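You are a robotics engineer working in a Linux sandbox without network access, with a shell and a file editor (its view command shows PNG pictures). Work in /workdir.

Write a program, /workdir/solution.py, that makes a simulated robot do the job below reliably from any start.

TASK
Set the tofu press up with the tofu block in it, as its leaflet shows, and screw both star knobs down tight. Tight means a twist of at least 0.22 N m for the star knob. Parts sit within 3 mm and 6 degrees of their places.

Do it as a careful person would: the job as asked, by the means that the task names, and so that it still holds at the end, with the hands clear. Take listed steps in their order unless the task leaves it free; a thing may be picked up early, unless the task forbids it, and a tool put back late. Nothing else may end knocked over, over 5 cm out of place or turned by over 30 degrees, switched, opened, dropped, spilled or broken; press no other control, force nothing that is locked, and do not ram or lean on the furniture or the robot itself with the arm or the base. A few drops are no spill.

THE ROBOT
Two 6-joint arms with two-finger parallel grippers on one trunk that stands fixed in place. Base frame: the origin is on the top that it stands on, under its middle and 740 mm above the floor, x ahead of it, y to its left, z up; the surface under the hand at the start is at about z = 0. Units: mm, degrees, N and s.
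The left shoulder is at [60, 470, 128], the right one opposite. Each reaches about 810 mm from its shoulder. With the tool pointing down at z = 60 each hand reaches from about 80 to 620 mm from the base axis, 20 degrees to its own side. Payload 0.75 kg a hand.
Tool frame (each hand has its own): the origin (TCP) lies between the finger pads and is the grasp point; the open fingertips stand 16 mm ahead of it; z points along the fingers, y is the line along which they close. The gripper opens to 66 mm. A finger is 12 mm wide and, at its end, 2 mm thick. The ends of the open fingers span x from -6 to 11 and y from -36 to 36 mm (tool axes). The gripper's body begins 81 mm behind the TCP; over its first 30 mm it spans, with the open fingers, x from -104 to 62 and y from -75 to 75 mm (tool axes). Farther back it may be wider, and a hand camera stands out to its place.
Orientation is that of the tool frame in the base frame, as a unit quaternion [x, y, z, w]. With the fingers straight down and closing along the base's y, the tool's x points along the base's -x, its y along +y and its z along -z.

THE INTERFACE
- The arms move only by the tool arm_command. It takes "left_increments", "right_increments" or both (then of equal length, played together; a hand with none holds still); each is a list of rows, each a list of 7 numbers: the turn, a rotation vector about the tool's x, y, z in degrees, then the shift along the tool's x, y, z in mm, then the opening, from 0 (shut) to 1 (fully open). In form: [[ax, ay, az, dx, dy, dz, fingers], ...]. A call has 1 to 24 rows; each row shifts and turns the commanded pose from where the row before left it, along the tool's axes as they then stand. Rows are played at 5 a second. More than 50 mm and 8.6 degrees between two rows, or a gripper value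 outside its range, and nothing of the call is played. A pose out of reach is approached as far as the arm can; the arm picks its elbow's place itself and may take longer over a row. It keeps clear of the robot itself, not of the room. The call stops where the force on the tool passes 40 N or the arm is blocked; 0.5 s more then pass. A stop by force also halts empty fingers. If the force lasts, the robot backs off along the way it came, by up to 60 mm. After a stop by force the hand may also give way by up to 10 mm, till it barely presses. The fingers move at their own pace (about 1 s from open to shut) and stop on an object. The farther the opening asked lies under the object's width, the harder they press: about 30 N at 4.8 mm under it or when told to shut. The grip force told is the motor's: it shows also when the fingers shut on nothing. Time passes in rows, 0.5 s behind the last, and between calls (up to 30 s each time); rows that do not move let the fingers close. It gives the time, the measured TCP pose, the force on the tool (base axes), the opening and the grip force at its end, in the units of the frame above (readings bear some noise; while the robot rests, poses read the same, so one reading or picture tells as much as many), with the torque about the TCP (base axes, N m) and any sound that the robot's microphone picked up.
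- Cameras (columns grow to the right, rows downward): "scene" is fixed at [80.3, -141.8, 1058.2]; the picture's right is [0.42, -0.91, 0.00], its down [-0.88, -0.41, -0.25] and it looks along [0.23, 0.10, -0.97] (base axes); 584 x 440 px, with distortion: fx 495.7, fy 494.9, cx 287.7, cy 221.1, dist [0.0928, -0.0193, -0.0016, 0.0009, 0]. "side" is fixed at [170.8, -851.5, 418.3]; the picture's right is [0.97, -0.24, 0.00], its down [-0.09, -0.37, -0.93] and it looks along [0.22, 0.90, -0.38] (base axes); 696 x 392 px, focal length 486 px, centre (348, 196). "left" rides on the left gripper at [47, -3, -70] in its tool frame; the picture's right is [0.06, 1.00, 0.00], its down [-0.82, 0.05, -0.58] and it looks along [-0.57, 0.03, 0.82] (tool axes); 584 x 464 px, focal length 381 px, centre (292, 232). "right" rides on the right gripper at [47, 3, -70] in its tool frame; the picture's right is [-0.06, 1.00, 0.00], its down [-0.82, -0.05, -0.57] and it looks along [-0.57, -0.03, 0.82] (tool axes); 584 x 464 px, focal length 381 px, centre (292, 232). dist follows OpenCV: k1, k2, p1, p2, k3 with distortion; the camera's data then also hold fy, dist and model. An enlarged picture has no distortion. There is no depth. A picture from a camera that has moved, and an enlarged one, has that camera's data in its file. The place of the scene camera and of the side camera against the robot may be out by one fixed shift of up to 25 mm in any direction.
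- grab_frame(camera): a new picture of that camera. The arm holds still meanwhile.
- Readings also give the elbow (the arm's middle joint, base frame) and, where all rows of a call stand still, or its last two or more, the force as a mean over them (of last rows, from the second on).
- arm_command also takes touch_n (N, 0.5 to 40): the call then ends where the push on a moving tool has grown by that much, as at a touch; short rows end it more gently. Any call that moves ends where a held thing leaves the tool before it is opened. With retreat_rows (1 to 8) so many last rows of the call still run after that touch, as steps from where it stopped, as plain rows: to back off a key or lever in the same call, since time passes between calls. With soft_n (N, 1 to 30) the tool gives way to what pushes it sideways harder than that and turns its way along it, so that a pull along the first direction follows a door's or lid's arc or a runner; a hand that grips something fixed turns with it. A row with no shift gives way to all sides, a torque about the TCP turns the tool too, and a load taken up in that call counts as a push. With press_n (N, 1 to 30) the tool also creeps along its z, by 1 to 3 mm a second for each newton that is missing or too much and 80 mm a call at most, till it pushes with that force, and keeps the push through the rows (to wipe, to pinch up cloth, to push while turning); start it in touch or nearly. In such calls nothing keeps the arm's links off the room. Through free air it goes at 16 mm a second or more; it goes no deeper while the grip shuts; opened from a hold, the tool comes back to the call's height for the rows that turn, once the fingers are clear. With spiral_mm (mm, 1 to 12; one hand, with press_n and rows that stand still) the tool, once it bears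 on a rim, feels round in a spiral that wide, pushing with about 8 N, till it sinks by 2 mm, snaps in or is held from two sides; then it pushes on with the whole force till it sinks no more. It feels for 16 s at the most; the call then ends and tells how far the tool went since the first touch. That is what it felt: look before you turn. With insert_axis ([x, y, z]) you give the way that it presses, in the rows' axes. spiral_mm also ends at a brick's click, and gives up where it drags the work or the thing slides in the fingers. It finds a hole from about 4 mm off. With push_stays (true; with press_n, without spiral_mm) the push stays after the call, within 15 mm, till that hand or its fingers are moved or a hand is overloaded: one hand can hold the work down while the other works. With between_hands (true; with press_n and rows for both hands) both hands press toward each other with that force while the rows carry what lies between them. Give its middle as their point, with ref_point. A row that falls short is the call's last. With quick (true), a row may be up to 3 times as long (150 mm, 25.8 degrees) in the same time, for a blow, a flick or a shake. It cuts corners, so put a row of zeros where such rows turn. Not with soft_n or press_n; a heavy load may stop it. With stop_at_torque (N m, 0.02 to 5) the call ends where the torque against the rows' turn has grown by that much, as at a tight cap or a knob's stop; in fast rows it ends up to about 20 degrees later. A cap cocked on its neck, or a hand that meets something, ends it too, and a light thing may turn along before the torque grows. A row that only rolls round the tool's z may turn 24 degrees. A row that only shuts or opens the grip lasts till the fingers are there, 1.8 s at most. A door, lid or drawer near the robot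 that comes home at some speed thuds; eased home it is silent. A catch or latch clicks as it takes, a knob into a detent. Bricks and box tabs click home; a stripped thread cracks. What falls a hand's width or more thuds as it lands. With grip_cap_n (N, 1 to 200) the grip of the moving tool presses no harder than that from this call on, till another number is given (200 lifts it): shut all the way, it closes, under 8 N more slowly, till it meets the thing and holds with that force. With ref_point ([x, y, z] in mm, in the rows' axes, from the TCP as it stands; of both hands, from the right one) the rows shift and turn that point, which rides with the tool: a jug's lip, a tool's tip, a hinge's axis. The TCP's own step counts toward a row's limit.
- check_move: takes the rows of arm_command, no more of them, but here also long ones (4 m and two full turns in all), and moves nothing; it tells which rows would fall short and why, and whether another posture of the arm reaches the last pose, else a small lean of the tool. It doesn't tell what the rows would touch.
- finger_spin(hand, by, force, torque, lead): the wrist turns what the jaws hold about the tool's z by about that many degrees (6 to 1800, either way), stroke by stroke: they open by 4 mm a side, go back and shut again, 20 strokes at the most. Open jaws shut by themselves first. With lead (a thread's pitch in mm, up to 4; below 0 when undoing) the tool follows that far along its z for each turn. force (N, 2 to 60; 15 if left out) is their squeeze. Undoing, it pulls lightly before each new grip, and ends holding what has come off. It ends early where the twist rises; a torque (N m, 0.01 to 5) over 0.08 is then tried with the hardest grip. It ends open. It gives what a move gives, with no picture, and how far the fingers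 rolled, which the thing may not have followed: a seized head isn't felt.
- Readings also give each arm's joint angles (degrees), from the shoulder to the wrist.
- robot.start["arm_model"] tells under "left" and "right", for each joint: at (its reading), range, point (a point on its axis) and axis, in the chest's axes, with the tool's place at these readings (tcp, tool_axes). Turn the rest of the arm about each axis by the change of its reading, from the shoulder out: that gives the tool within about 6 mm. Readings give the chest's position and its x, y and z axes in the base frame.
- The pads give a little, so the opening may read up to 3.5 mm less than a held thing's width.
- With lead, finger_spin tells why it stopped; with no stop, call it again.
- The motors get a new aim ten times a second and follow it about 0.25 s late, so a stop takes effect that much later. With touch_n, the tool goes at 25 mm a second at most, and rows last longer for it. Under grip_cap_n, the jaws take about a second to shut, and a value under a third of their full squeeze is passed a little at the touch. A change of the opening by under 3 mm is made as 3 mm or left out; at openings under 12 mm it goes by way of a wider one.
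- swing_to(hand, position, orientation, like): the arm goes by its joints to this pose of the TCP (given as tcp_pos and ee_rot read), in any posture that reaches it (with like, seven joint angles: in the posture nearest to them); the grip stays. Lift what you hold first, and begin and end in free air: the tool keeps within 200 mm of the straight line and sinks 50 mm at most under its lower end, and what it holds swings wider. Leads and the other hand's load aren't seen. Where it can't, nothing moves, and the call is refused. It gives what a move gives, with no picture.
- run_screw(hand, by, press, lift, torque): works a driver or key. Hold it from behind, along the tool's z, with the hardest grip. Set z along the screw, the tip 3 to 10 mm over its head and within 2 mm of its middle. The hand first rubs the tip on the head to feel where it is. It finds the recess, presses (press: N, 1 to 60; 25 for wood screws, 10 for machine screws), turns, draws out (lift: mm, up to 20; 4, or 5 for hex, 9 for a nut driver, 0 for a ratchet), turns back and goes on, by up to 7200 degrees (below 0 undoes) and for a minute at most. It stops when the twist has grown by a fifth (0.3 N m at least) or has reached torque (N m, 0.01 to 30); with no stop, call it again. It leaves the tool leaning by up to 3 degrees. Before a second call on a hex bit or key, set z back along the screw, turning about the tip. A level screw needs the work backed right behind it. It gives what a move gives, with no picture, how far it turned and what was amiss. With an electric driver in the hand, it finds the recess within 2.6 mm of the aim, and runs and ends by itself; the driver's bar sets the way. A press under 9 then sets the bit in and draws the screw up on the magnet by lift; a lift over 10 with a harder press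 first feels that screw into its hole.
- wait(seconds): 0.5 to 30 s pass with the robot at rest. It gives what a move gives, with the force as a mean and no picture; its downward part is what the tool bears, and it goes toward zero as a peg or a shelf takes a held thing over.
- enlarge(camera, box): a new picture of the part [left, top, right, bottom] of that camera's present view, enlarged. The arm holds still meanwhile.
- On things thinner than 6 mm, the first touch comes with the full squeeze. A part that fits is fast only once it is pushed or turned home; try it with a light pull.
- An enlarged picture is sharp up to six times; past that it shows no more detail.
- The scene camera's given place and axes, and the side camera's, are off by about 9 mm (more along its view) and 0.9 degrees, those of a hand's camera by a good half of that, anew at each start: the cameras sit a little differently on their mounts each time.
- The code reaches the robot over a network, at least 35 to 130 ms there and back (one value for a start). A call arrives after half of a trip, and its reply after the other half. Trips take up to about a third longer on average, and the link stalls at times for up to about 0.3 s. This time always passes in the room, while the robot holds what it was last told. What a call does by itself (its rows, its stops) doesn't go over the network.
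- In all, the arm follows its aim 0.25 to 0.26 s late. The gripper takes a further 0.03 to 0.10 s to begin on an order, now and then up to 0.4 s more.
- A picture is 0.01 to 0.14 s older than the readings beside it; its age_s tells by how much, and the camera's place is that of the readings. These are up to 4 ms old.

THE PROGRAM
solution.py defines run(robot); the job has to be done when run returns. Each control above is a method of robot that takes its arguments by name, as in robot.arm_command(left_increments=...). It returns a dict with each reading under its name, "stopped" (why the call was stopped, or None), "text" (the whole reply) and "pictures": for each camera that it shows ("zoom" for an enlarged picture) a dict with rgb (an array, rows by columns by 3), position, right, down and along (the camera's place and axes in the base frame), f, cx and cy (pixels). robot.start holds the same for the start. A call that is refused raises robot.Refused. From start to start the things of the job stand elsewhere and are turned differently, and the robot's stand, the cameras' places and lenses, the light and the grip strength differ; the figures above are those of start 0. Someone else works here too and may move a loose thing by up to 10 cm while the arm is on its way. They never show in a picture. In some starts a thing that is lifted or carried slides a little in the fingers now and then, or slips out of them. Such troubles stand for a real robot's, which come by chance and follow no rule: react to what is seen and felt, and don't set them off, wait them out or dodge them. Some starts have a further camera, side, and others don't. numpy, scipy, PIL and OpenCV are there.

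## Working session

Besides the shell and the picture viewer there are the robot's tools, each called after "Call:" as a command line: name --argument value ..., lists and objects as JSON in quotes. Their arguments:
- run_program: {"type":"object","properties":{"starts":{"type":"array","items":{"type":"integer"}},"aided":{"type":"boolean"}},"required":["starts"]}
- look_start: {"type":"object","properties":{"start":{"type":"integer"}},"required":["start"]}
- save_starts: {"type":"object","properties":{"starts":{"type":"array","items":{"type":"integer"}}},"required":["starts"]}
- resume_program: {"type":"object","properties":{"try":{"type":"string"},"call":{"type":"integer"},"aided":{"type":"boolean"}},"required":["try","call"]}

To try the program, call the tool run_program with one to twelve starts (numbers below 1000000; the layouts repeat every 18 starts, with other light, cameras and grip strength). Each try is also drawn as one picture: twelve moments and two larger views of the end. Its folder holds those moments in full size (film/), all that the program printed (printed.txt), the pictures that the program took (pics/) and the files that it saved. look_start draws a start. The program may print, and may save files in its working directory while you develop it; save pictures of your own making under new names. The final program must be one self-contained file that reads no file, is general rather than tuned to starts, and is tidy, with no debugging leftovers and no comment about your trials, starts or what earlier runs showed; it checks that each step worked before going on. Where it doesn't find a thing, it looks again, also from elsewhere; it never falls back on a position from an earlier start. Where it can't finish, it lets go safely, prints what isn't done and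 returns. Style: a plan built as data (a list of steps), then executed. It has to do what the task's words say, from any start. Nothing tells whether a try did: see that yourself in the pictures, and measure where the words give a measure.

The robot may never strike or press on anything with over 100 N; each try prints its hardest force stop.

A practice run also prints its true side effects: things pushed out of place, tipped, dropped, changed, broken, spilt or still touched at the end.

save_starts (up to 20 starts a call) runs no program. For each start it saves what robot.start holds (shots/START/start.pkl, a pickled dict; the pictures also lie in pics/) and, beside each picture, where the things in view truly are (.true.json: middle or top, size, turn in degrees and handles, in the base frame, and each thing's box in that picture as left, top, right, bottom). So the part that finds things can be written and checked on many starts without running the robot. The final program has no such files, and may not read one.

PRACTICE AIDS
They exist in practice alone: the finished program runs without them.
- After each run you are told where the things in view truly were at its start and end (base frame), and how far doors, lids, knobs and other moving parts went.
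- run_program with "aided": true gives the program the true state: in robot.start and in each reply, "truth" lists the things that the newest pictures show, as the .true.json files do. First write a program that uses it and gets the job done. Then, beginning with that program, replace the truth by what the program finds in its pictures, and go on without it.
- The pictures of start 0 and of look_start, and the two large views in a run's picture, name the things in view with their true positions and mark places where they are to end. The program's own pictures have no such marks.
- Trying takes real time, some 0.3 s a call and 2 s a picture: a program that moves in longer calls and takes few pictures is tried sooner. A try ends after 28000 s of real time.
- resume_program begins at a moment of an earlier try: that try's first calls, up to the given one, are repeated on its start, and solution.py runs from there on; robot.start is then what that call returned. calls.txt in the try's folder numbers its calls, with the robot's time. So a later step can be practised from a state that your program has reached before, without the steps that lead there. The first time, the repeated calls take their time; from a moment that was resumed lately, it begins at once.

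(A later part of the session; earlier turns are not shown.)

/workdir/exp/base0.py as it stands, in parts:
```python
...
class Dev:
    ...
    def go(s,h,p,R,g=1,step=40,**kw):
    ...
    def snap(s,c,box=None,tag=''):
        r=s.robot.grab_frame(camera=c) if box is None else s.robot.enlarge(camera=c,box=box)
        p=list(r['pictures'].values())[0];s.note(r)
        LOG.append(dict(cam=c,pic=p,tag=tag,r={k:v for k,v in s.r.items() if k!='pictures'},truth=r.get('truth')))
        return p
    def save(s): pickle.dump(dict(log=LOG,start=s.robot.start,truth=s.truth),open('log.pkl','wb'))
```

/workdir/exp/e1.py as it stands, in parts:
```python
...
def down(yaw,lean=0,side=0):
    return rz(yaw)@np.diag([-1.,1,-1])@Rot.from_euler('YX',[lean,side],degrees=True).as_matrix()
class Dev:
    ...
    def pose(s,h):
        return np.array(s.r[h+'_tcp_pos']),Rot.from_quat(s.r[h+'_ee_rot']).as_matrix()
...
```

View /workdir/tmp/a.png

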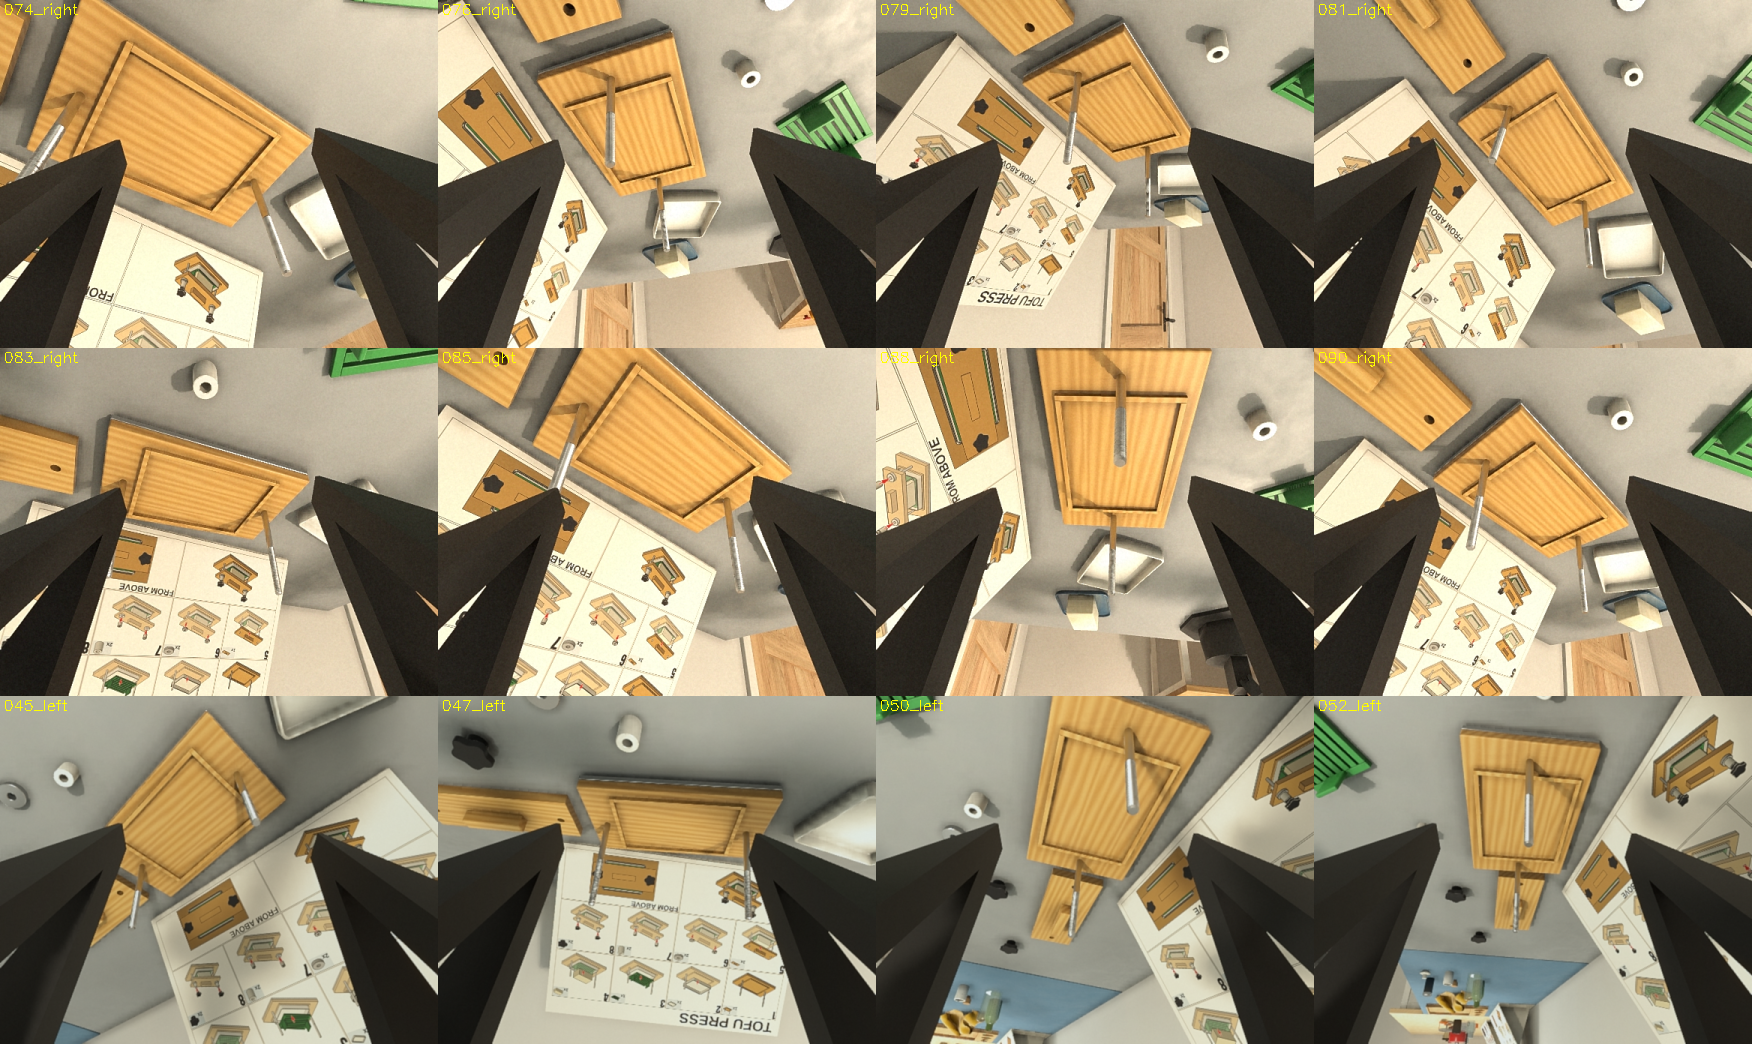

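```bash
cd /workdir; mkdir -p src; cat > src/a_geometry.py <<'E'
import cv2
import numpy as np
from scipy.spatial.transform import Rotation

X, Y, Z = np.eye(3)
DEG = np.pi / 180


# ---------------------------------------------------------------- geometry

def unit(v):
    v = np.asarray(v, float)
    return v / np.maximum(np.linalg.norm(v, axis=-1, keepdims=True), 1e-9)


def norm(v):
    return float(np.linalg.norm(v))


def turn(vector):
    """Rotation matrix of a rotation vector in radians."""
    return Rotation.from_rotvec(vector).as_matrix()


def turn_of(matrix):
    return Rotation.from_matrix(matrix).as_rotvec()


def frame(rot=None, pos=(0, 0, 0)):
    out = np.eye(4)
    if rot is not None:
        out[:3, :3] = rot
    out[:3, 3] = pos
    return out


def flat(x, y, yaw=0.0, z=0.0):
    return frame(turn(Z * yaw), (x, y, z))


def inverse(pose):
    return frame(pose[:3, :3].T, -pose[:3, :3].T @ pose[:3, 3])


def apply(pose, points):
    return np.asarray(points, float) @ pose[:3, :3].T + pose[:3, 3]


def moved(pose, step):
    """The pose turned about its own origin by step[:3] and shifted by step[3:], in world axes."""
    return frame(turn(step[:3]) @ pose[:3, :3], pose[:3, 3] + step[3:])


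def step_between(start, end):
    return np.r_[turn_of(end[:3, :3] @ start[:3, :3].T), end[:3, 3] - start[:3, 3]]


def shifted(pose, shift):
    return frame(pose[:3, :3], pose[:3, 3] + shift)


def yaw_of(pose):
    return float(np.arctan2(pose[1, 0], pose[0, 0]))


def tilt_of(pose):
    return float(np.arccos(np.clip(pose[2, 2], -1, 1)))


def wrap(angle, period=2 * np.pi):
    return (angle + period / 2) % period - period / 2


def heading(angle):
    return np.array([np.cos(angle), np.sin(angle), 0.0])


def spread(tilt, yaw, across, height):
    """Covariance of a pose from its standard deviations in degrees and mm."""
    return np.diag(np.square([tilt * DEG, tilt * DEG, yaw * DEG, across, across, height]) + 1e-12)


E
cat > src/b_shapes.py <<'E'
# ---------------------------------------------------------------- shapes

ANY, WOOD, GREEN, BRIGHT, DARK = range(5)


class Shape:
    """A rigid thing as points along its rounded edges, and as convex solids that hide and block."""

    def __init__(self):
        self.rows = np.zeros((0, 16))
        self.solids = []

    def edge(self, points, tangent, face_a, face_b, radius, look, spacing, crease=True):
        rows = np.zeros((len(points), 16))
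        rows[:, 0:3], rows[:, 3:6], rows[:, 6:9], rows[:, 9:12] = points, tangent, face_a, face_b
        rows[:, 12:] = radius, look, spacing, crease
        self.rows = np.vstack([self.rows, rows])

    def line(self, start, end, face_a, face_b, radius, look, crease=True, spacing=1.5):
        start, end = np.asarray(start, float), np.asarray(end, float)
        count = int(norm(end - start) / spacing)
        if count:
            along = (np.arange(count)[:, None] + 0.5) / count
            self.edge(start + along * (end - start), unit(end - start), face_a, face_b, radius, look, spacing, crease)

    def rim(self, points, normals, z, up, radius, look, spacing, crease=True):
        """A level edge along an outline; up is 1 where the level face looks up, -1 where it looks down."""
        self.edge(points - radius * normals + Z * (z - up * radius), np.cross(Z, normals), Z * up, normals,
                  radius, look, spacing, crease)

    def block(self, size, z0, z1, corner=0.0, bevel=0.0, at=(0, 0), look=ANY, edges="tbv", hollow=False, solid=True):
        """An upright block with rounded corners; edges picks its top, bottom and vertical ones."""
        half = np.array([size[0] / 2 - corner, size[1] / 2 - corner, 0])
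        middle = np.array([at[0], at[1], 0.0])
        spacing = 1.5 if half.any() else 0.6
        points, normals = [], []
        for k in range(4):
            out, onward = heading(k * np.pi / 2), heading((k + 1) * np.pi / 2)
            pivot = middle + half * (out + onward)
            length = 2 * abs(half @ onward)
            for s in np.arange(2.0, length - 1.9, spacing):
                points.append(pivot + corner * out - s * onward)
                normals.append(out)
            count = int(corner * np.pi / 2 / spacing) if corner > 2.5 else 0
            for a in (k + (np.arange(count) + 0.5) / max(count, 1)) * np.pi / 2:
                points.append(pivot + corner * heading(a))
                normals.append(heading(a))
            if "v" in edges:
                self.line(pivot + Z * (z0 + bevel + 0.5), pivot + Z * (z1 - bevel - 0.5), out, onward, corner, look,
                          crease=corner < 2.5, spacing=spacing)
        points, normals = np.array(points), np.array(normals) * (-1 if hollow else 1)
        if "t" in edges:
            self.rim(points, normals, z1, 1, bevel, look, spacing)
        if "b" in edges:
            self.rim(points, normals, z0, -1, bevel, look, spacing)
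        if solid and not hollow:
            self.solid(size, z0, z1, corner, 0.3 * bevel + 0.15, at)

    def disc(self, diameter, z0, z1, **options):
        self.block((diameter, diameter), z0, z1, corner=diameter / 2, **options)

    def solid(self, size, z0, z1, corner=0.0, inset=0.15, at=(0, 0)):
        count = 4 if corner < 0.3 else 8 if corner < 0.4 * min(size) else 24
        sides = np.array([heading(a) for a in np.arange(count) * 2 * np.pi / count])
        reach = np.abs(sides[:, :2]) @ (np.array(size) / 2 - corner) + corner + sides[:, :2] @ np.array(at, float)
        self.solids.append((np.vstack([sides, Z, -Z]), np.r_[reach, z1, -z0] - inset))


def hidden(points, eye, solids):
    """Which of the points cannot be seen from eye; all are given in the solids' frame."""
    out = np.zeros(len(points), bool)
    rays = eye - points
    for normals, reach in solids:
        room = reach - points @ normals.T
        rate = rays @ normals.T
        rate[np.abs(rate) < 1e-9] = 1e-9
        when = room / rate
        out |= np.where(rate < 0, when, 0).max(1).clip(0.002) < np.where(rate > 0, when, 1).min(1).clip(None, 1)
    return out


E
cat > src/c_vision.py <<'E'
# ---------------------------------------------------------------- fitting shapes to pictures

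class Body:
    """Something with a pose: a part, a camera or a gripper. cov is None where the pose is taken as given."""

    def __init__(self, shape, pose, cov=None):
        self.shape, self.pose, self.cov = shape, pose.copy(), cov
        self.expected = pose.copy()


def camera_pose(picture):
    axes = np.column_stack([picture["right"], picture["down"], picture["along"]])
    left, _, right = np.linalg.svd(axes)
    return frame(left @ right, picture["position"])


def table_tint(rgb):
    """Colour of the nearly grey pixels, which are mostly table, scaled to a mean of one."""
    pixels = rgb[::4, ::4].reshape(-1, 3).astype(np.float32)
    level = pixels.mean(1)
    grey = (level > 70) & (level < 215) & (np.ptp(pixels, axis=1) < 0.33 * level)
    if grey.sum() < 50:
        return np.ones(3, np.float32)
    return np.median(pixels[grey] / level[grey, None], axis=0)


class View:
    """A picture without distortion, white balanced, and the camera body that took it."""

    def __init__(self, picture, eye, tint=None):
        rgb = np.ascontiguousarray(picture["rgb"])
        self.f, self.centre = float(picture["f"]), np.array([picture["cx"], picture["cy"]], float) - 0.5
        if picture.get("dist") is not None and np.any(picture["dist"]):
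            cx, cy = self.centre
            lens = np.array([[self.f, 0, cx], [0, picture.get("fy", self.f), cy], [0, 0, 1]])
            rgb = cv2.undistort(rgb, lens, np.array(picture["dist"], float), None,
                                np.array([[self.f, 0, cx], [0, self.f, cy], [0, 0, 1]]))
        self.tint = table_tint(rgb) if tint is None else tint
        self.rgb = rgb.astype(np.float32) / self.tint.astype(np.float32)
        self.eye, self.size = eye, np.array(rgb.shape[1::-1])
        red, green, blue = cv2.split(self.rgb)
        self.grey = (red + green + blue) / 3
        self.channels = cv2.merge([self.grey, 0.7 * (red - blue), 0.9 * (green - (red + blue) / 2)])
        self.cache = {}

    def project(self, points):
        local = apply(inverse(self.eye.pose), points)
        return self.f * local[..., :2] / np.maximum(local[..., 2:], 1.0) + self.centre

    def rays(self, pixels):
        flat_rays = (np.asarray(pixels, float) - self.centre) / self.f
        return np.concatenate([flat_rays, np.ones_like(flat_rays[..., :1])], -1) @ self.eye.pose[:3, :3].T

    def on_level(self, pixels, z):
        rays, origin = self.rays(pixels), self.eye.pose[:3, 3]
        return origin + rays * (z - origin[2]) / np.minimum(rays[..., 2:], -1e-3)

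    def inside(self, pixels, margin=0.0):
        return np.all((pixels >= margin) & (pixels <= self.size - 1 - margin), axis=-1)

    def mask(self, look):
        """How much each pixel looks like a material, from 0 to 1."""
        if look not in self.cache:
            red, green, blue = cv2.split(cv2.GaussianBlur(self.rgb, (0, 0), 0.8))
            grey = (red + green + blue) / 3
            if look == WOOD:
                value = np.minimum(((red - blue) / (grey + 20) - 0.3) / 0.2, (red - green) / (grey + 20) / 0.1)
            elif look == GREEN:
                value = ((green - np.maximum(red, blue)) / (grey + 20) - 0.1) / 0.15
            elif look == BRIGHT:
                value = (np.minimum(green, blue * 1.2) - 90) / 140
            else:
                value = (105 - np.maximum(np.maximum(red, green), blue)) / 45
            self.cache[look] = value.clip(0, 1)
        return self.cache[look]

    def response(self, look, blur):
        """For 16 outward directions, how near each pixel lies to such an edge; also the maps' pixel size."""
        if (look, blur) not in self.cache:
            cell = max(1, int(blur / 1.5))
            angles = np.arange(16) * np.pi / 8

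            def shrink(image):
                return cv2.GaussianBlur(image, (0, 0), blur)[::cell, ::cell]

            if look == ANY:
                smooth = cv2.GaussianBlur(self.channels, (0, 0), 1.2)
                gx, gy = (cv2.Sobel(smooth, cv2.CV_32F, 1 - k, k, scale=1 / 8) for k in (0, 1))
                xx, yy, xy = (gx * gx).sum(2), (gy * gy).sum(2), (gx * gy).sum(2)
                weight = 1 / (xx + yy + 16) * np.sqrt(blur / 2 + 0.5)
                cos, sin = shrink((xx - yy) * weight), shrink(2 * xy * weight)
                maps = [cos * np.cos(2 * a) + sin * np.sin(2 * a) for a in angles]
            else:
                smooth = shrink(self.mask(look)) * (2.5 * blur / cell)
                gx, gy = (cv2.Sobel(smooth, cv2.CV_32F, 1 - k, k, scale=1 / 8) for k in (0, 1))
                maps = [-gx * np.cos(a) - gy * np.sin(a) for a in angles]
            maps = np.pad(np.array(maps, np.float32).clip(0, 1), ((0, 0), (1, 1), (1, 1)), constant_values=0.1)
            self.cache[look, blur] = maps, cell
        return self.cache[look, blur]


class Outline:
    """The edge points of a body that a view should show, with their pixels and how these move with the body."""

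    def __init__(self, view, body, others=(), pitch=6.0):
        rows, eye = body.shape.rows, apply(inverse(body.pose), view.eye.pose[:3, 3])
        sight = eye - rows[:, 0:3]
        distance = np.linalg.norm(sight, axis=1)
        sight = sight / distance[:, None]
        facing_a, facing_b = (sight * rows[:, 6:9]).sum(1), (sight * rows[:, 9:12]).sum(1)
        border = facing_a * facing_b < 0
        crease = (facing_a > 0.12) & (facing_b > 0.12) & (rows[:, 15] > 0)
        across = np.cross(rows[:, 3:6], sight)
        share = (rows[:, 14] * np.linalg.norm(across, axis=1) * view.f / distance / pitch).clip(0, 1) * (border | crease)
        keep = np.diff(np.floor(np.r_[0.5, np.cumsum(share) + 0.5])) > 0
        rows, border, across = rows[keep], border[keep], unit(across[keep])
        middle = unit(rows[:, 6:9] + rows[:, 9:12])
        across *= np.where((across * middle).sum(1) < 0, -1, 1)[:, None]
        local = rows[:, 0:3] + rows[:, 12:13] * np.where(border[:, None], across, middle)
        points = apply(body.pose, local)
        pixels = view.project(points)
        keep = view.inside(pixels, 4) & (apply(inverse(view.eye.pose), points)[:, 2] > 20)
        for other in {id(b): b for b in (body, *others)}.values():
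            back = inverse(other.pose)
            keep[keep] = ~hidden(apply(back, points[keep]), apply(back, view.eye.pose[:3, 3]), other.shape.solids)
        self.view, self.body = view, body
        self.points, self.pixels, self.rows = points[keep], pixels[keep], rows[keep]
        self.border = border[keep]
        self.looks = np.where(self.border, self.rows[:, 13], ANY).astype(int)
        seen = apply(inverse(view.eye.pose), self.points)
        gain = np.zeros((len(seen), 2, 3))
        gain[:, 0, 0] = gain[:, 1, 1] = 1
        gain[:, :, 2] = -seen[:, :2] / seen[:, 2:]
        self.gain = (gain * (view.f / seen[:, 2])[:, None, None]) @ view.eye.pose[:3, :3].T
        tangent, outward = (np.einsum("nij,nj->ni", self.gain, v @ body.pose[:3, :3].T)
                            for v in (self.rows[:, 3:6], across[keep]))
        self.tangents = unit(tangent)
        self.normals = self.tangents[:, ::-1] * [1, -1]
        self.normals *= np.where((self.normals * outward).sum(1) < 0, -1, 1)[:, None]

    def __len__(self):
        return len(self.points)

    def motion(self, mover):
        """Pixel shift of each point for a small step of the body or of the camera."""
        arm = (self.points - mover.pose[:3, 3])[:, None, :]
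        jacobian = np.concatenate([np.cross(arm, self.gain), self.gain], axis=2)
        return -jacobian if mover is self.view.eye else jacobian

    def measure(self, reach):
        """Finds up to four edges across each point: their offsets in pixels and their strengths."""
        steps = np.arange(-reach - 2, reach + 3, dtype=np.float32)
        smooth = self.view.cache.get("smooth")
        if smooth is None:
            smooth = self.view.cache["smooth"] = cv2.GaussianBlur(self.view.channels, (0, 0), 0.8)
        profile = 0
        for side in (-2.0, 0.0, 2.0):
            spots = ((self.pixels + side * self.tangents)[:, None] + steps[:, None] * self.normals[:, None])
            profile = profile + cv2.remap(smooth, spots.astype(np.float32), None, cv2.INTER_CUBIC,
                                          borderMode=cv2.BORDER_REPLICATE) / 3
        slope = np.linalg.norm(profile[:, 2:] - profile[:, :-2], axis=2) / 2
        before, here, after = slope[:, :-2], slope[:, 1:-1], slope[:, 2:]
        peaks = np.where((here > before) & (here >= after), here, 0)
        best = np.argsort(-peaks, axis=1)[:, :4]
        bend = np.minimum(before - 2 * here + after, -1e-6)
        self.offsets = np.take_along_axis(steps[2:-2] + (0.5 * (before - after) / bend).clip(-0.5, 0.5), best, 1)
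        peaks = np.take_along_axis(peaks, best, 1)
        self.strengths = peaks ** 2 / (peaks ** 2 + 25) * np.sqrt(peaks / (peaks[:, :1] + 1e-6))

    def agreement(self, within=1.5):
        """For each point, whether the picture has an edge there."""
        self.measure(int(within) + 2)
        return ((np.abs(self.offsets) < within) & (self.strengths > 0.12)).any(1)


def search(mover, pairs, others=(), blurs=(12, 6, 3), cov=None):
    """Moves a body or a camera to where the outlines of the (view, body) pairs best meet the pictures' edges."""
    random = np.random.default_rng(0)
    cov = mover.cov if cov is None else cov
    start, information, score = mover.pose.copy(), np.linalg.inv(cov), 0.0
    for blur in blurs:
        outlines = [o for o in (Outline(view, body, others, 10) for view, body in pairs) if len(o)]
        count = sum(map(len, outlines))
        if count < 8:
            return 0.0
        thin = count // 260 + 1
        groups = []
        for o in outlines:
            bins = np.round(np.arctan2(o.normals[:, 1], o.normals[:, 0]) * 8 / np.pi).astype(int) % 16
            jacobian = o.motion(mover)
            for look in {ANY, *o.looks}:
                pick = np.flatnonzero((o.looks == look) | (look == ANY))[::thin]
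                maps, cell = o.view.response(look, blur)
                weight = min(1.0, 4 / blur) if look == ANY else 1.0
                groups.append((maps, bins[pick, None], o.pixels[pick] / cell + 1.5, jacobian[pick] / cell, weight))
        total = sum(len(g[1]) * g[4] for g in groups)
        mean, so_far = np.zeros(6), step_between(start, mover.pose)
        for _ in range(5):
            steps = random.standard_normal((700, 6)) @ np.linalg.cholesky(cov + 1e-14 * np.eye(6)).T + mean
            steps[0] = mean
            scores = -0.003 * (((steps + so_far) @ information) * (steps + so_far)).sum(1)
            for maps, bins, pixels, jacobian, weight in groups:
                spots = (pixels[:, :, None] + jacobian @ steps.T).astype(np.int32)
                scores += maps[bins, spots[:, 1].clip(0, maps.shape[1] - 1),
                               spots[:, 0].clip(0, maps.shape[2] - 1)].sum(0) * weight / total
            elite = steps[np.argsort(-scores)[:30]]
            mean, score = elite[:10].mean(0), scores.max()
            cov = 0.15 * cov + 1.2 * (elite - mean).T @ (elite - mean) / len(elite)
        mover.pose = moved(mover.pose, mean)
        cov = 2 * cov + 0.004 * np.linalg.inv(information)
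    return float(score)


def refine(pairs, others=(), widths=(5, 2.5, 1.3, 0.9)):
    """Fits all cameras and bodies of the pairs that have a cov to the edges, and notes how sure each then is."""
    movers = list({id(m): m for view, body in pairs for m in (view.eye, body) if m.cov is not None}.values())
    place = {id(m): slice(6 * k, 6 * k + 6) for k, m in enumerate(movers)}
    size = 6 * len(movers)
    prior = np.zeros((size, size))
    for m in movers:
        prior[place[id(m)], place[id(m)]] = np.linalg.inv(m.cov)
    normal = prior
    for width in widths:
        blocks, offsets, strengths = [], [], []
        for view, body in pairs:
            o = Outline(view, body, others)
            if len(o):
                o.measure(int(2.5 * width) + 1)
                block = np.zeros((len(o), size))
                for m in (view.eye, body):
                    if m.cov is not None:
                        block[:, place[id(m)]] = np.einsum("ni,nij->nj", o.normals, o.motion(m))
                blocks.append(block)
                offsets.append(o.offsets)
                strengths.append(o.strengths * np.where(o.border, 1.0, 0.4)[:, None])
        if not blocks:
            break
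        jacobian, offsets, strengths = np.vstack(blocks), np.vstack(offsets), np.vstack(strengths)
        pull = prior @ np.concatenate([step_between(m.pose, m.expected) for m in movers])
        step = np.zeros(size)
        for _ in range(6):
            likely = strengths * np.exp(-0.5 * ((offsets - (jacobian @ step)[:, None]) / width) ** 2)
            weights = likely / (likely.sum(1, keepdims=True) + 0.25) / max(width, 1.5) ** 2
            normal = prior + jacobian.T @ (jacobian * weights.sum(1)[:, None])
            step = np.linalg.solve(normal, pull + jacobian.T @ (weights * offsets).sum(1))
        for m in movers:
            m.pose = moved(m.pose, step[place[id(m)]])
    cov = np.linalg.inv(normal)
    for m in movers:
        m.fitted_cov = cov[place[id(m)], place[id(m)]]


def support(pairs, others=(), within=1.5):
    """The share of the outline points that lie on an edge, and how many points there are."""
    outlines = [Outline(view, body, others) for view, body in pairs]
    hits = np.concatenate([np.zeros(0, bool)] + [o.agreement(within) for o in outlines if len(o)])
    return (float(hits.mean()) if len(hits) else 0.0), len(hits)


E
cat > devlib.py <<'E'
import pickle,glob,sys,json,time
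import numpy as np,cv2
np.set_printoptions(precision=2,suppress=True,linewidth=170)
for f in ['a_geometry','b_shapes','c_vision']: exec(compile(open(f'/workdir/src/{f}.py').read(),f,'exec'))
from scipy.spatial import ConvexHull
def hull(pts):
    e=np.unique(np.round(ConvexHull(pts).equations,4),axis=0);return e[:,:3],-e[:,3]
def hand_shape(gap,m=3):
    s=Shape()
    for sg in (1,-1):
        pts=[(x,sg*y,z) for z,xs,ys in [(16+m,(-6-m,11+m),(-m,3+m)),(-62,(-30,35),(-m,30))] for x in xs for y in np.array(ys)+gap/2]
        s.solids.append(hull(pts))
    return s
def draw(view,bodies,others=(),scale=1,within=1.5):
    im=(view.rgb*view.tint).clip(0,255).astype(np.uint8)[:,:,::-1].copy()
    im=cv2.resize(im,None,fx=scale,fy=scale,interpolation=cv2.INTER_CUBIC)
    for b in bodies:
        o=Outline(view,b,list(others)+list(bodies))
        if not len(o): continue
        for p,a in zip(o.pixels,o.agreement(within)):
            cv2.circle(im,tuple(int(round(((v+.5)*scale-.5)*16)) for v in p),14,(255,60,0) if a else (0,0,255),-1,cv2.LINE_AA,4)
    return im
def sheet(ims,cols,path,w=None):
    if w: ims=[cv2.resize(i,(w,int(i.shape[0]*w/i.shape[1])),interpolation=cv2.INTER_AREA) for i in ims]
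    H=max(i.shape[0] for i in ims);W=max(i.shape[1] for i in ims)
    ims=[np.pad(i,((0,H-i.shape[0]),(0,W-i.shape[1]),(0,0))) for i in ims]
    while len(ims)%cols: ims.append(ims[0]*0)
    cv2.imwrite(path,np.vstack([np.hstack(ims[i:i+cols]) for i in range(0,len(ims),cols)]))
def tool_of(r,h): return frame(Rotation.from_quat(r[h+'_ee_rot']).as_matrix(),r[h+'_tcp_pos'])
def truth_pose(t): return flat(t['centre'][0],t['centre'][1],t['yaw']*DEG,t['foot_top_z'][0])
E
cat > dims.py <<'E'
from devlib import *
def base(d):
    s=Shape()
    s.block((224,140),d['steel'],d['top'],corner=d['bev'],bevel=d['bev'],look=WOOD)
    s.block((d['sx'],d['sy']),0,d['steel'],corner=.5,bevel=.5,edges='b')
    z=d['top'];h=d['fh']
    s.block((d['fox'],d['foy']),z,z+h,corner=.5,bevel=.5,solid=False,edges='tb')
    s.block((d['fix'],d['fiy']),z,z+h,bevel=.5,hollow=True,edges='tb')
    for k in (1,-1):
        s.solid((d['fox'],(d['foy']-d['fiy'])/2),z,z+h,inset=.4,at=(0,k*(d['foy']+d['fiy'])/4))
        s.solid(((d['fox']-d['fix'])/2,d['foy']),z,z+h,inset=.4,at=(k*(d['fox']+d['fix'])/4,0))
        s.disc(d['rd'],z,d['rh'],at=(k*d['rx'],0),bevel=1,edges='tv')
    return s
BASE=dict(steel=4,top=19,bev=1.5,sx=224,sy=140,fh=5,fox=153,foy=117,fix=143,fiy=107,rd=8,rh=133,rx=90)
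if __name__=='__main__':
    L=pickle.load(open('runs/004_start0/log.pkl','rb'))
    ims=[]
    for k in (2,3,11):
        c,p,r=L[k]
        eye=Body(None,camera_pose(p),spread(1,1,12,12));v=View(p,eye,np.array([1.06,1,.9]))
        b=Body(base(BASE),flat(406,10,-83*DEG))
        t=time.time();print(search(eye,[(v,b)],blurs=(24,12,6,3)));t1=time.time();refine([(v,b)]);print(t1-t,time.time()-t1,support([(v,b)]))
        ims.append(draw(v,[b],scale=1.5))
    sheet(ims,2,'tmp/a.png')
E
python3 dims.py
```

```text
0.707152886793897
0.24973440170288086 0.02135634422302246 (0.8573059360730594, 876)
0.7007414932968611
0.2465801239013672 0.020624876022338867 (0.8831168831168831, 539)
0.8210674299023808
0.25951552391052246 0.024956464767456055 (0.8256130790190735, 734)
```

View /workdir/tmp/a.png

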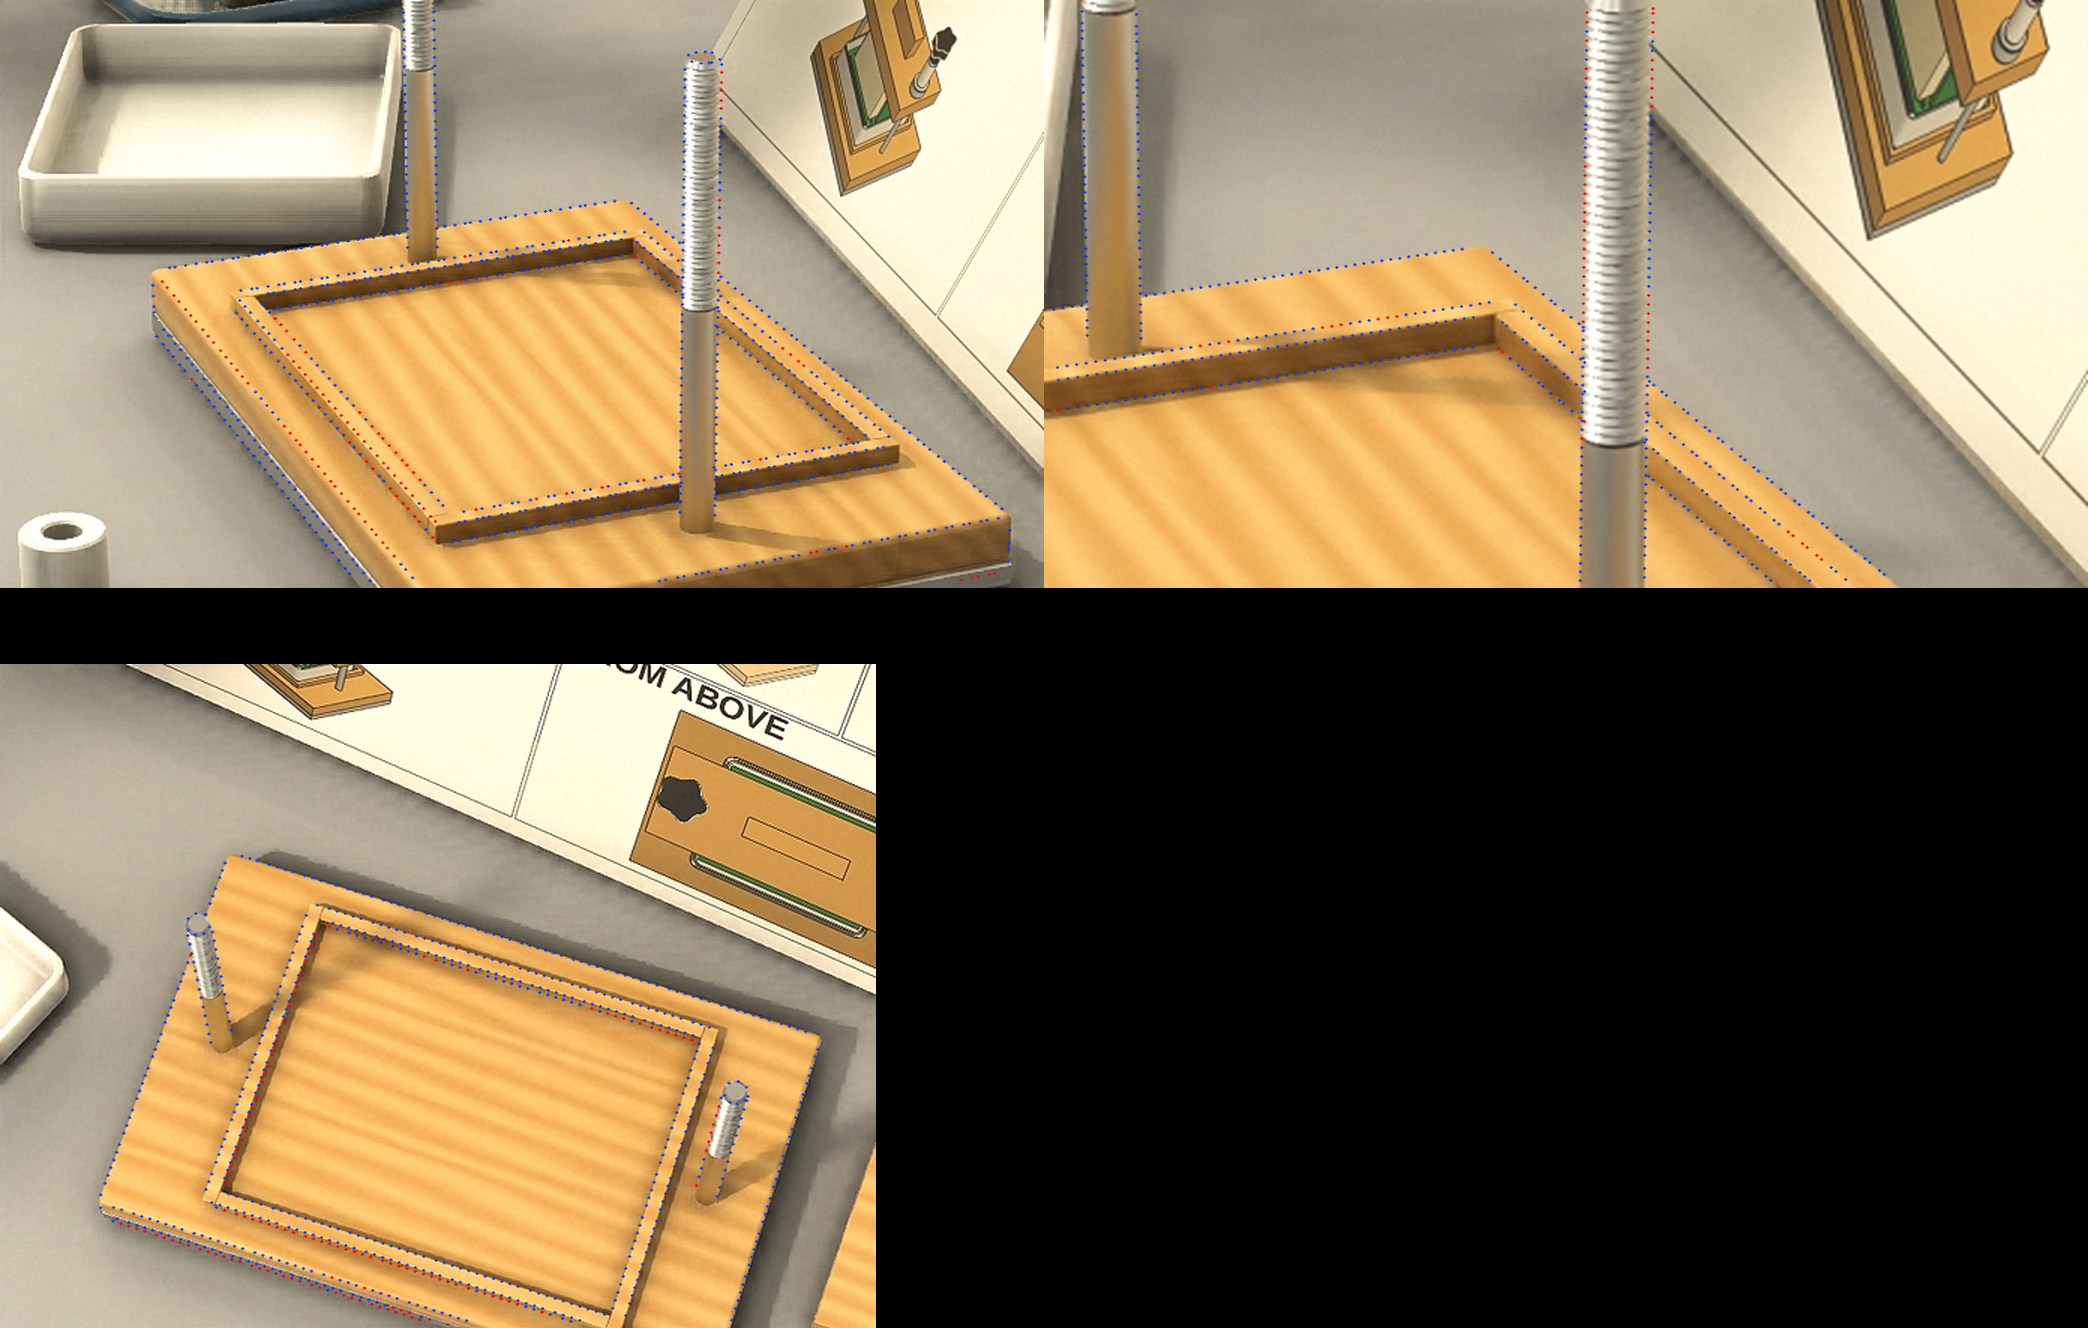

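```bash
cd /workdir; cat >> devlib.py <<'E'
def fit_dims(make,d,keys,groups,rounds=5,widths=(2.5,1.5,1.0,.9,.8,.8)):
    """groups: list of (pairs, others); bodies flagged .tune get the shape make(d)"""
    d=dict(d)
    for it in range(rounds):
        w=widths[min(it,len(widths)-1)]
        sh=make(d);per=[make({**d,k:d[k]+1e-4}) for k in keys]
        H=np.eye(len(keys))*.2;g=np.zeros(len(keys));tot=0;n=0
        for pairs,others in groups:
            for v,b in pairs:
                if getattr(b,'tune',0): b.shape=sh
            refine(pairs,others,widths=(w*1.5,w))
            movers=list({id(m):m for v,b in pairs for m in (v.eye,b) if m.cov is not None}.values())
            K=6*len(movers);Js=[];offs=[];sts=[]
            for v,b in pairs:
                o=Outline(v,b,others)
                if not len(o): continue
                o.measure(5);J=np.zeros((len(o),K+len(keys)))
                for k,m in enumerate(movers):
                    if m is v.eye or m is b: J[:,6*k:6*k+6]=np.einsum('ni,nij->nj',o.normals,o.motion(m))
                if getattr(b,'tune',0):
                    for k,s in enumerate(per):
                        b.shape=s;o2=Outline(v,b,others)
                        from scipy.spatial import cKDTree
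                        dd,ii=cKDTree(o2.pixels).query(o.pixels)
                        J[:,K+k]=np.where(dd<.01,((o2.pixels[ii]-o.pixels)*o.normals).sum(1)/1e-4,0)
                    b.shape=sh
                Js.append(J);offs.append(o.offsets);sts.append(o.strengths*np.where(o.border,1,.4)[:,None])
            J=np.vstack(Js);off=np.vstack(offs);st=np.vstack(sts)
            l=st*np.exp(-.5*(off/w)**2);W=l/(l.sum(1,keepdims=True)+.25)
            N=J.T@(J*W.sum(1)[:,None]);r=J.T@(W*off).sum(1)
            for k,m in enumerate(movers):
                P=np.linalg.inv(m.cov)*2.25;N[6*k:6*k+6,6*k:6*k+6]+=P;r[6*k:6*k+6]+=P@step_between(m.pose,m.expected)
            A=np.linalg.solve(N[:K,:K],N[:K,K:])
            H+=N[K:,K:]-N[K:,:K]@A;g+=r[K:]-A.T@r[:K];tot+=(W*off**2).sum();n+=W.sum()
        st=np.linalg.solve(H,g)
        for k,s in zip(keys,st): d[k]=d[k]+float(s)*1.3
    print({k:round(d[k],2) for k in keys},'rms',round((tot/n)**.5,2),'sd',np.sqrt(np.diag(np.linalg.inv(H))))
    return d
E
cat > fit1.py <<'E'
from devlib import *
from dims import base,BASE
out={};groups=[];ims=[]
for st in (0,7,14,22):
    D=pickle.load(open(f'runs/005_start{st}/log.pkl','rb'))
    b=Body(base(BASE),truth_pose(D['truth']['press base'][0]));b.tune=1
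    for e in D['log']:
        if e['tag']!='base': continue
        eye=Body(None,camera_pose(e['pic']),spread(3,3,12,12));v=View(e['pic'],eye)
        hand=Body(hand_shape(66,5),tool_of(e['r'],e['cam']))
        rel=inverse(eye.pose)@hand.pose
        for k in range(2):
            s=search(eye,[(v,b)],[],blurs=(24,12,6,3) if k==0 else (6,3),cov=None if k==0 else spread(1,1,4,4));hand.pose=eye.pose@rel
        refine([(v,b)],[hand]);hand.pose=eye.pose@rel;sp=support([(v,b)],[hand])
        e['eye']=eye;e['sup']=sp
        if sp[0]>.65: groups.append(([(v,b)],[hand]))
        else: ims.append(draw(v,[b],[hand]))
    print(st,[round(e['sup'][0],2) for e in D['log'] if 'sup' in e])
    out[st]=D
if ims: sheet(ims[:8],4,'tmp/a.png',438)
d=fit_dims(base,BASE,'steel top bev fh fox foy fix fiy rd rh rx'.split(),groups[::2],rounds=6)
for pairs,o in groups: pairs[0][1].shape=base(d);refine(pairs,o,(1.5,1,.9))
res={st:dict(model=D['start']['arm_model'],base=truth_pose(D['truth']['press base'][0]),obs=[(e['cam'],e['r'],e['eye'].expected,e['eye'].pose,e['eye'].fitted_cov) for e in D['log'] if e.get('sup',[0])[0]>.65]) for st,D in out.items()}
pickle.dump(res,open('tmp/cal.pkl','wb'))
for cam,r,T0,T,C in res[0]['obs']:
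    E=inverse(T0)@T
    print(cam,np.array(r[cam+'_joint angles']),turn_of(E[:3,:3])/DEG,E[:3,3],np.sqrt(np.diag(C))[3:])
E
time python3 fit1.py
```

```text
0 [0.94, 0.86, 0.89, 0.84, 0.8, 0.72, 0.89, 0.7, 0.87, 0.84, 0.81, 0.84, 0.88, 0.92, 0.9, 0.84, 0.83, 0.88, 0.78, 0.92, 0.92, 0.92, 0.84, 0.9, 0.91, 0.92, 0.89, 0.93, 0.9, 0.85, 0.93, 0.89]
7 [0.86, 0.99, 0.89, 0.9, 0.96, 0.9, 0.87, 0.96, 0.97, 0.92, 0.96, 0.93, 0.83, 0.89, 0.97, 0.98, 0.87, 0.83, 0.91, 0.9, 0.9, 0.87, 0.86, 0.96, 0.92, 0.89, 0.86, 0.87, 0.96, 0.87, 0.85, 0.85]
14 [0.89, 0.81, 0.78, 0.97, 0.83, 0.78, 0.76, 0.83, 0.71, 0.89, 0.85, 0.78, 0.82, 0.86, 0.87, 0.93, 0.86, 0.9, 0.84, 0.85, 0.79, 0.84, 0.89, 0.89, 0.79, 0.84, 0.79, 0.97, 0.82, 0.84, 0.85, 0.9]
22 [0.88, 0.9, 0.94, 0.89, 0.82, 0.79, 0.81, 0.95, 0.89, 0.88, 0.93, 0.87, 0.95, 0.85, 0.92, 0.97, 0.92, 0.91, 0.84, 0.92, 0.95, 0.85, 0.85, 0.94, 0.91, 0.91, 0.83, 0.84, 0.94, 0.89, 0.92, 0.84]
{'steel': -1.27, 'top': 14.16, 'bev': 2.29, 'fh': 0.7, 'fox': 151.28, 'foy': 117.41, 'fix': 141.56, 'fiy': 107.77, 'rd': 7.34, 'rh': 124.55, 'rx': 90.47} rms 0.57 sd [0.1  0.07 0.11 0.04 0.06 0.05 0.07 0.06 0.03 0.14 0.04]
left [ 88.    9.6   0.   94.2 -25.7  70.7  85.8] [-2.41 -0.25  0.5 ] [-1.53 -2.84 -1.15] [0.73 2.25 1.5 ]
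left [62.1 16.7  0.  78.7 -8.2 73.  37.2] [-3.26  2.37  2.63] [ -5.52 -13.9   -0.34] [0.61 0.94 1.15]
left [ 41.6  12.4   0.   65.2   5.5  92.5 -37.1] [0.84 2.18 1.22] [ -0.99 -12.53  -0.46] [0.86 0.95 1.14]
left [59.1  3.2  0.  89.9 -4.8 76.1 16.2] [-1.32  2.14  2.38] [-2.19 -8.02 -2.06] [0.84 0.76 1.32]
left [ 77.2  21.2   0.   67.9 -12.9  82.8  78.9] [-4.92 -0.83  0.8 ] [  6.03 -19.39   3.82] [0.53 1.83 1.16]
left [ 77.3  12.6   0.   76.7 -12.6  87.8  65.4] [-2.51  0.38 -0.45] [ 0.93 -1.72 -5.13] [0.78 1.66 1.53]
left [ 37.5  23.1   0.   52.    0.4  97.2 -64. ] [1.52 1.56 0.3 ] [ -3.1  -10.28  -0.98] [1.01 0.91 1.36]
left [ 75.9  -3.    0.   96.8 -18.9  78.1  49.8] [0.57 1.87 0.97] [ -4.13  17.75 -10.56] [1.   1.41 2.2 ]
left [64.3 21.2  0.  59.1 -7.5 94.4 46.6] [-4.28  2.04  1.34] [ -0.51 -18.11  -0.87] [0.9  1.06 1.02]
left [ 52.1 -12.    0.  107.3  -2.5  60.   -1.5] [0.78 1.8  2.7 ] [-0.98 -0.44 -4.28] [0.89 0.7  1.42]
left [54.5  6.   0.  74.8  3.4 97.1  6.7] [0.28 3.61 1.62] [-4.14  0.46 -7.01] [1.66 1.34 2.13]
left [ 43.    6.1   0.   73.8   1.8  91.1 -31. ] [2.99 1.43 0.81] [ 3.56  6.12 -8.05] [1.14 1.03 1.34]
left [ 57.7  18.4   0.   55.9  -4.  103.9  15.1] [-0.89  2.11  0.84] [ 2.76 -6.1  -0.36] [1.68 1.17 1.33]
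left [ 88.7  24.    0.   70.7 -28.9  82.7  94.5] [ 0.06  0.14 -0.22] [-4.62 16.11 -4.86] [0.61 2.31 1.41]
left [ 44.    9.3   0.   80.1  10.9  78.6 -26.7] [0.36 1.9  2.03] [  0.03 -13.02   0.31] [0.59 0.52 0.72]
left [ 32.9   0.    0.   91.   16.7  74.8 -49.2] [2.31 1.11 1.75] [ 0.01 -6.46  2.84] [0.68 0.57 0.99]
right [ 40.1 -18.8   0.  127.6  21.6  37.8 -36.9] [-1.81 -0.02 -2.89] [  2.67 -12.22  -5.97] [0.76 0.45 1.23]
right [ 71.7   2.8   0.   95.1 -13.8  70.3  45.7] [-1.09  1.68 -0.74] [ 7.7  -6.27 -3.49] [0.78 1.5  1.46]
right [65.5 27.3  0.  64.3 -7.9 75.6 56.7] [-4.43  0.6  -1.43] [  8.45 -27.61   1.03] [0.4  1.45 0.58]
right [ 49.   25.8   0.   61.7   5.7  87.1 -24. ] [-1.58 -0.03 -1.91] [ 2.18 -8.21  3.61] [0.5  0.42 0.54]
right [ 42.7  23.5   0.   60.2  11.7  93.8 -40.2] [-1.31 -0.44 -2.22] [ -0.25 -10.28   4.77] [0.48 0.49 0.61]
right [ 46.8  -9.4   0.  104.6  -0.2  61.5 -17.3] [ 0.43  0.2  -1.6 ] [ 3.45  8.17 -7.04] [0.92 0.75 1.53]
right [67.1 -2.8  0.  88.7 -9.1 78.  29.9] [-2.59  0.96 -1.71] [  9.69 -14.46  -5.4 ] [1.02 1.45 1.76]
right [ 34.2  19.5   0.   62.7  10.1  94.5 -60.5] [ 0.33 -0.97 -2.43] [ 1.23 -3.04  4.84] [0.69 0.7  1.13]
right [54.3 30.3  0.  55.2  7.6 92.3 11.3] [-2.03  0.59 -1.32] [ 5.1  -9.32  1.74] [0.63 1.04 0.8 ]
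right [ 35.5   9.    0.   81.4  16.7  83.1 -48.3] [ 1.15 -0.54 -2.25] [0.49 4.98 1.8 ] [0.68 0.65 1.19]
right [ 41.7 -16.5   0.  114.    8.6  55.2 -26.9] [-1.81 -0.08 -2.4 ] [ 4.87 -9.51 -3.95] [0.89 0.6  1.48]
right [ 51.9  14.2   0.   62.6  -3.6 102.3 -12.3] [-2.18  0.46 -1.35] [  2.15 -10.63   3.91] [1.17 1.11 1.39]
right [ 71.1   2.    0.   97.1 -12.2  65.3  44. ] [-0.88  1.44 -0.8 ] [ 9.22 -5.3  -3.91] [0.86 1.95 1.67]
right [57.6 13.1  0.  81.1 -5.4 71.8 11.6] [-2.93  0.2  -1.92] [  8.79 -13.78  -1.78] [0.67 0.68 1.04]
right [ 38.4  24.1   0.   60.1  11.9  86.3 -60.2] [ 0.7  -1.1  -2.48] [ 2.99 -0.38  8.36] [0.44 0.51 0.67]
right [51.2 -3.8  0.  99.1  1.1 70.2 -7.6] [-1.57  0.22 -2.11] [ 5.02 -5.29 -1.73] [0.85 0.8  1.72]
real	0m58.749s
user	0m53.938s
sys	0m4.806s
```

```bash
cd /workdir; cat exp/base0.py > solution.py; cat >> solution.py <<'E'
def run(robot):
    d=Dev(robot)
    SH={'left':np.array([60,470.]),'right':np.array([60,-470.])}
    park={'left':[230,520,300],'right':[230,-520,300]}
    for h in SH: d.go(h,d.pose(h)[0]*[.8,1,1]+[0,0,30],down(0)); d.go(h,park[h],down(0))
    p=d.snap('scene',tag='over')
    rng=np.random.default_rng(0)
    for h,name,k in [('left','press base',0),('left','drip pan',0),('left','draining grid',0),('left','tofu block',0),('right','press base',0),('right','pressing board',0),('right','steel collar',0),('right','spacer sleeve',1),('right','star knob',0)]:
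        t=d.truth[name][k];B=np.array(t['centre'],float);size=max(t['size'])
        if name=='press base': B[2]=45
        v=B[:2]-SH[h];az0=np.degrees(np.arctan2(v[1],v[0]));n=0
        for _ in range(5000):
            az=az0+rng.uniform(-100,100);el=[25,80,40,60,32][n]+rng.uniform(-5,5);dist=rng.uniform(230,400) if size>50 else rng.uniform(150,280)
            C=B+dist*np.array([-np.cos(np.radians(el))*np.cos(np.radians(az)),-np.cos(np.radians(el))*np.sin(np.radians(az)),np.sin(np.radians(el))])
            R=down(az,el-55-(12 if size>50 else 0),0)
            p=C-R@[47,0,-70];w=p-200*R[:,2]
            rr=np.linalg.norm(w-[*SH[h],128])
            near=np.linalg.norm(p[:2]-np.array(d.truth['press base'][0]['centre'][:2]))<230
            if p[2]<(165 if near else 70) or rr>570 or rr<300 or w[0]<100 or p[0]>480 or R[:2,2]@(p[:2]-SH[h])/np.linalg.norm(p[:2]-SH[h])<-.25: continue
            d.go(h,p,R);pic=d.snap(h,tag=(name,k,n));
            q=B-pic['position'];z=q@pic['along'];u=292+381*(q@pic['right'])/z;vv=232+381*(q@pic['down'])/z
            s=max(50,381*size/z*.32)
            for du,dv in ([(-1,-1),(1,-1),(-1,1),(1,1)] if size>50 else [(0,0)]):
                a=np.clip(u+du*s*.95,s,584-s);b=np.clip(vv+dv*s*.75,s*.8,464-s*.8)
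                d.snap(h,[int(a-s),int(b-s*.79),int(a+s),int(b+s*.79)],tag=(name,k,n))
            n+=1
            if n==5: break
        if name=='tofu block': d.go(h,park[h],down(0))
    d.save()
E
cp solution.py exp/e2.py
```

```text
(no output)
```

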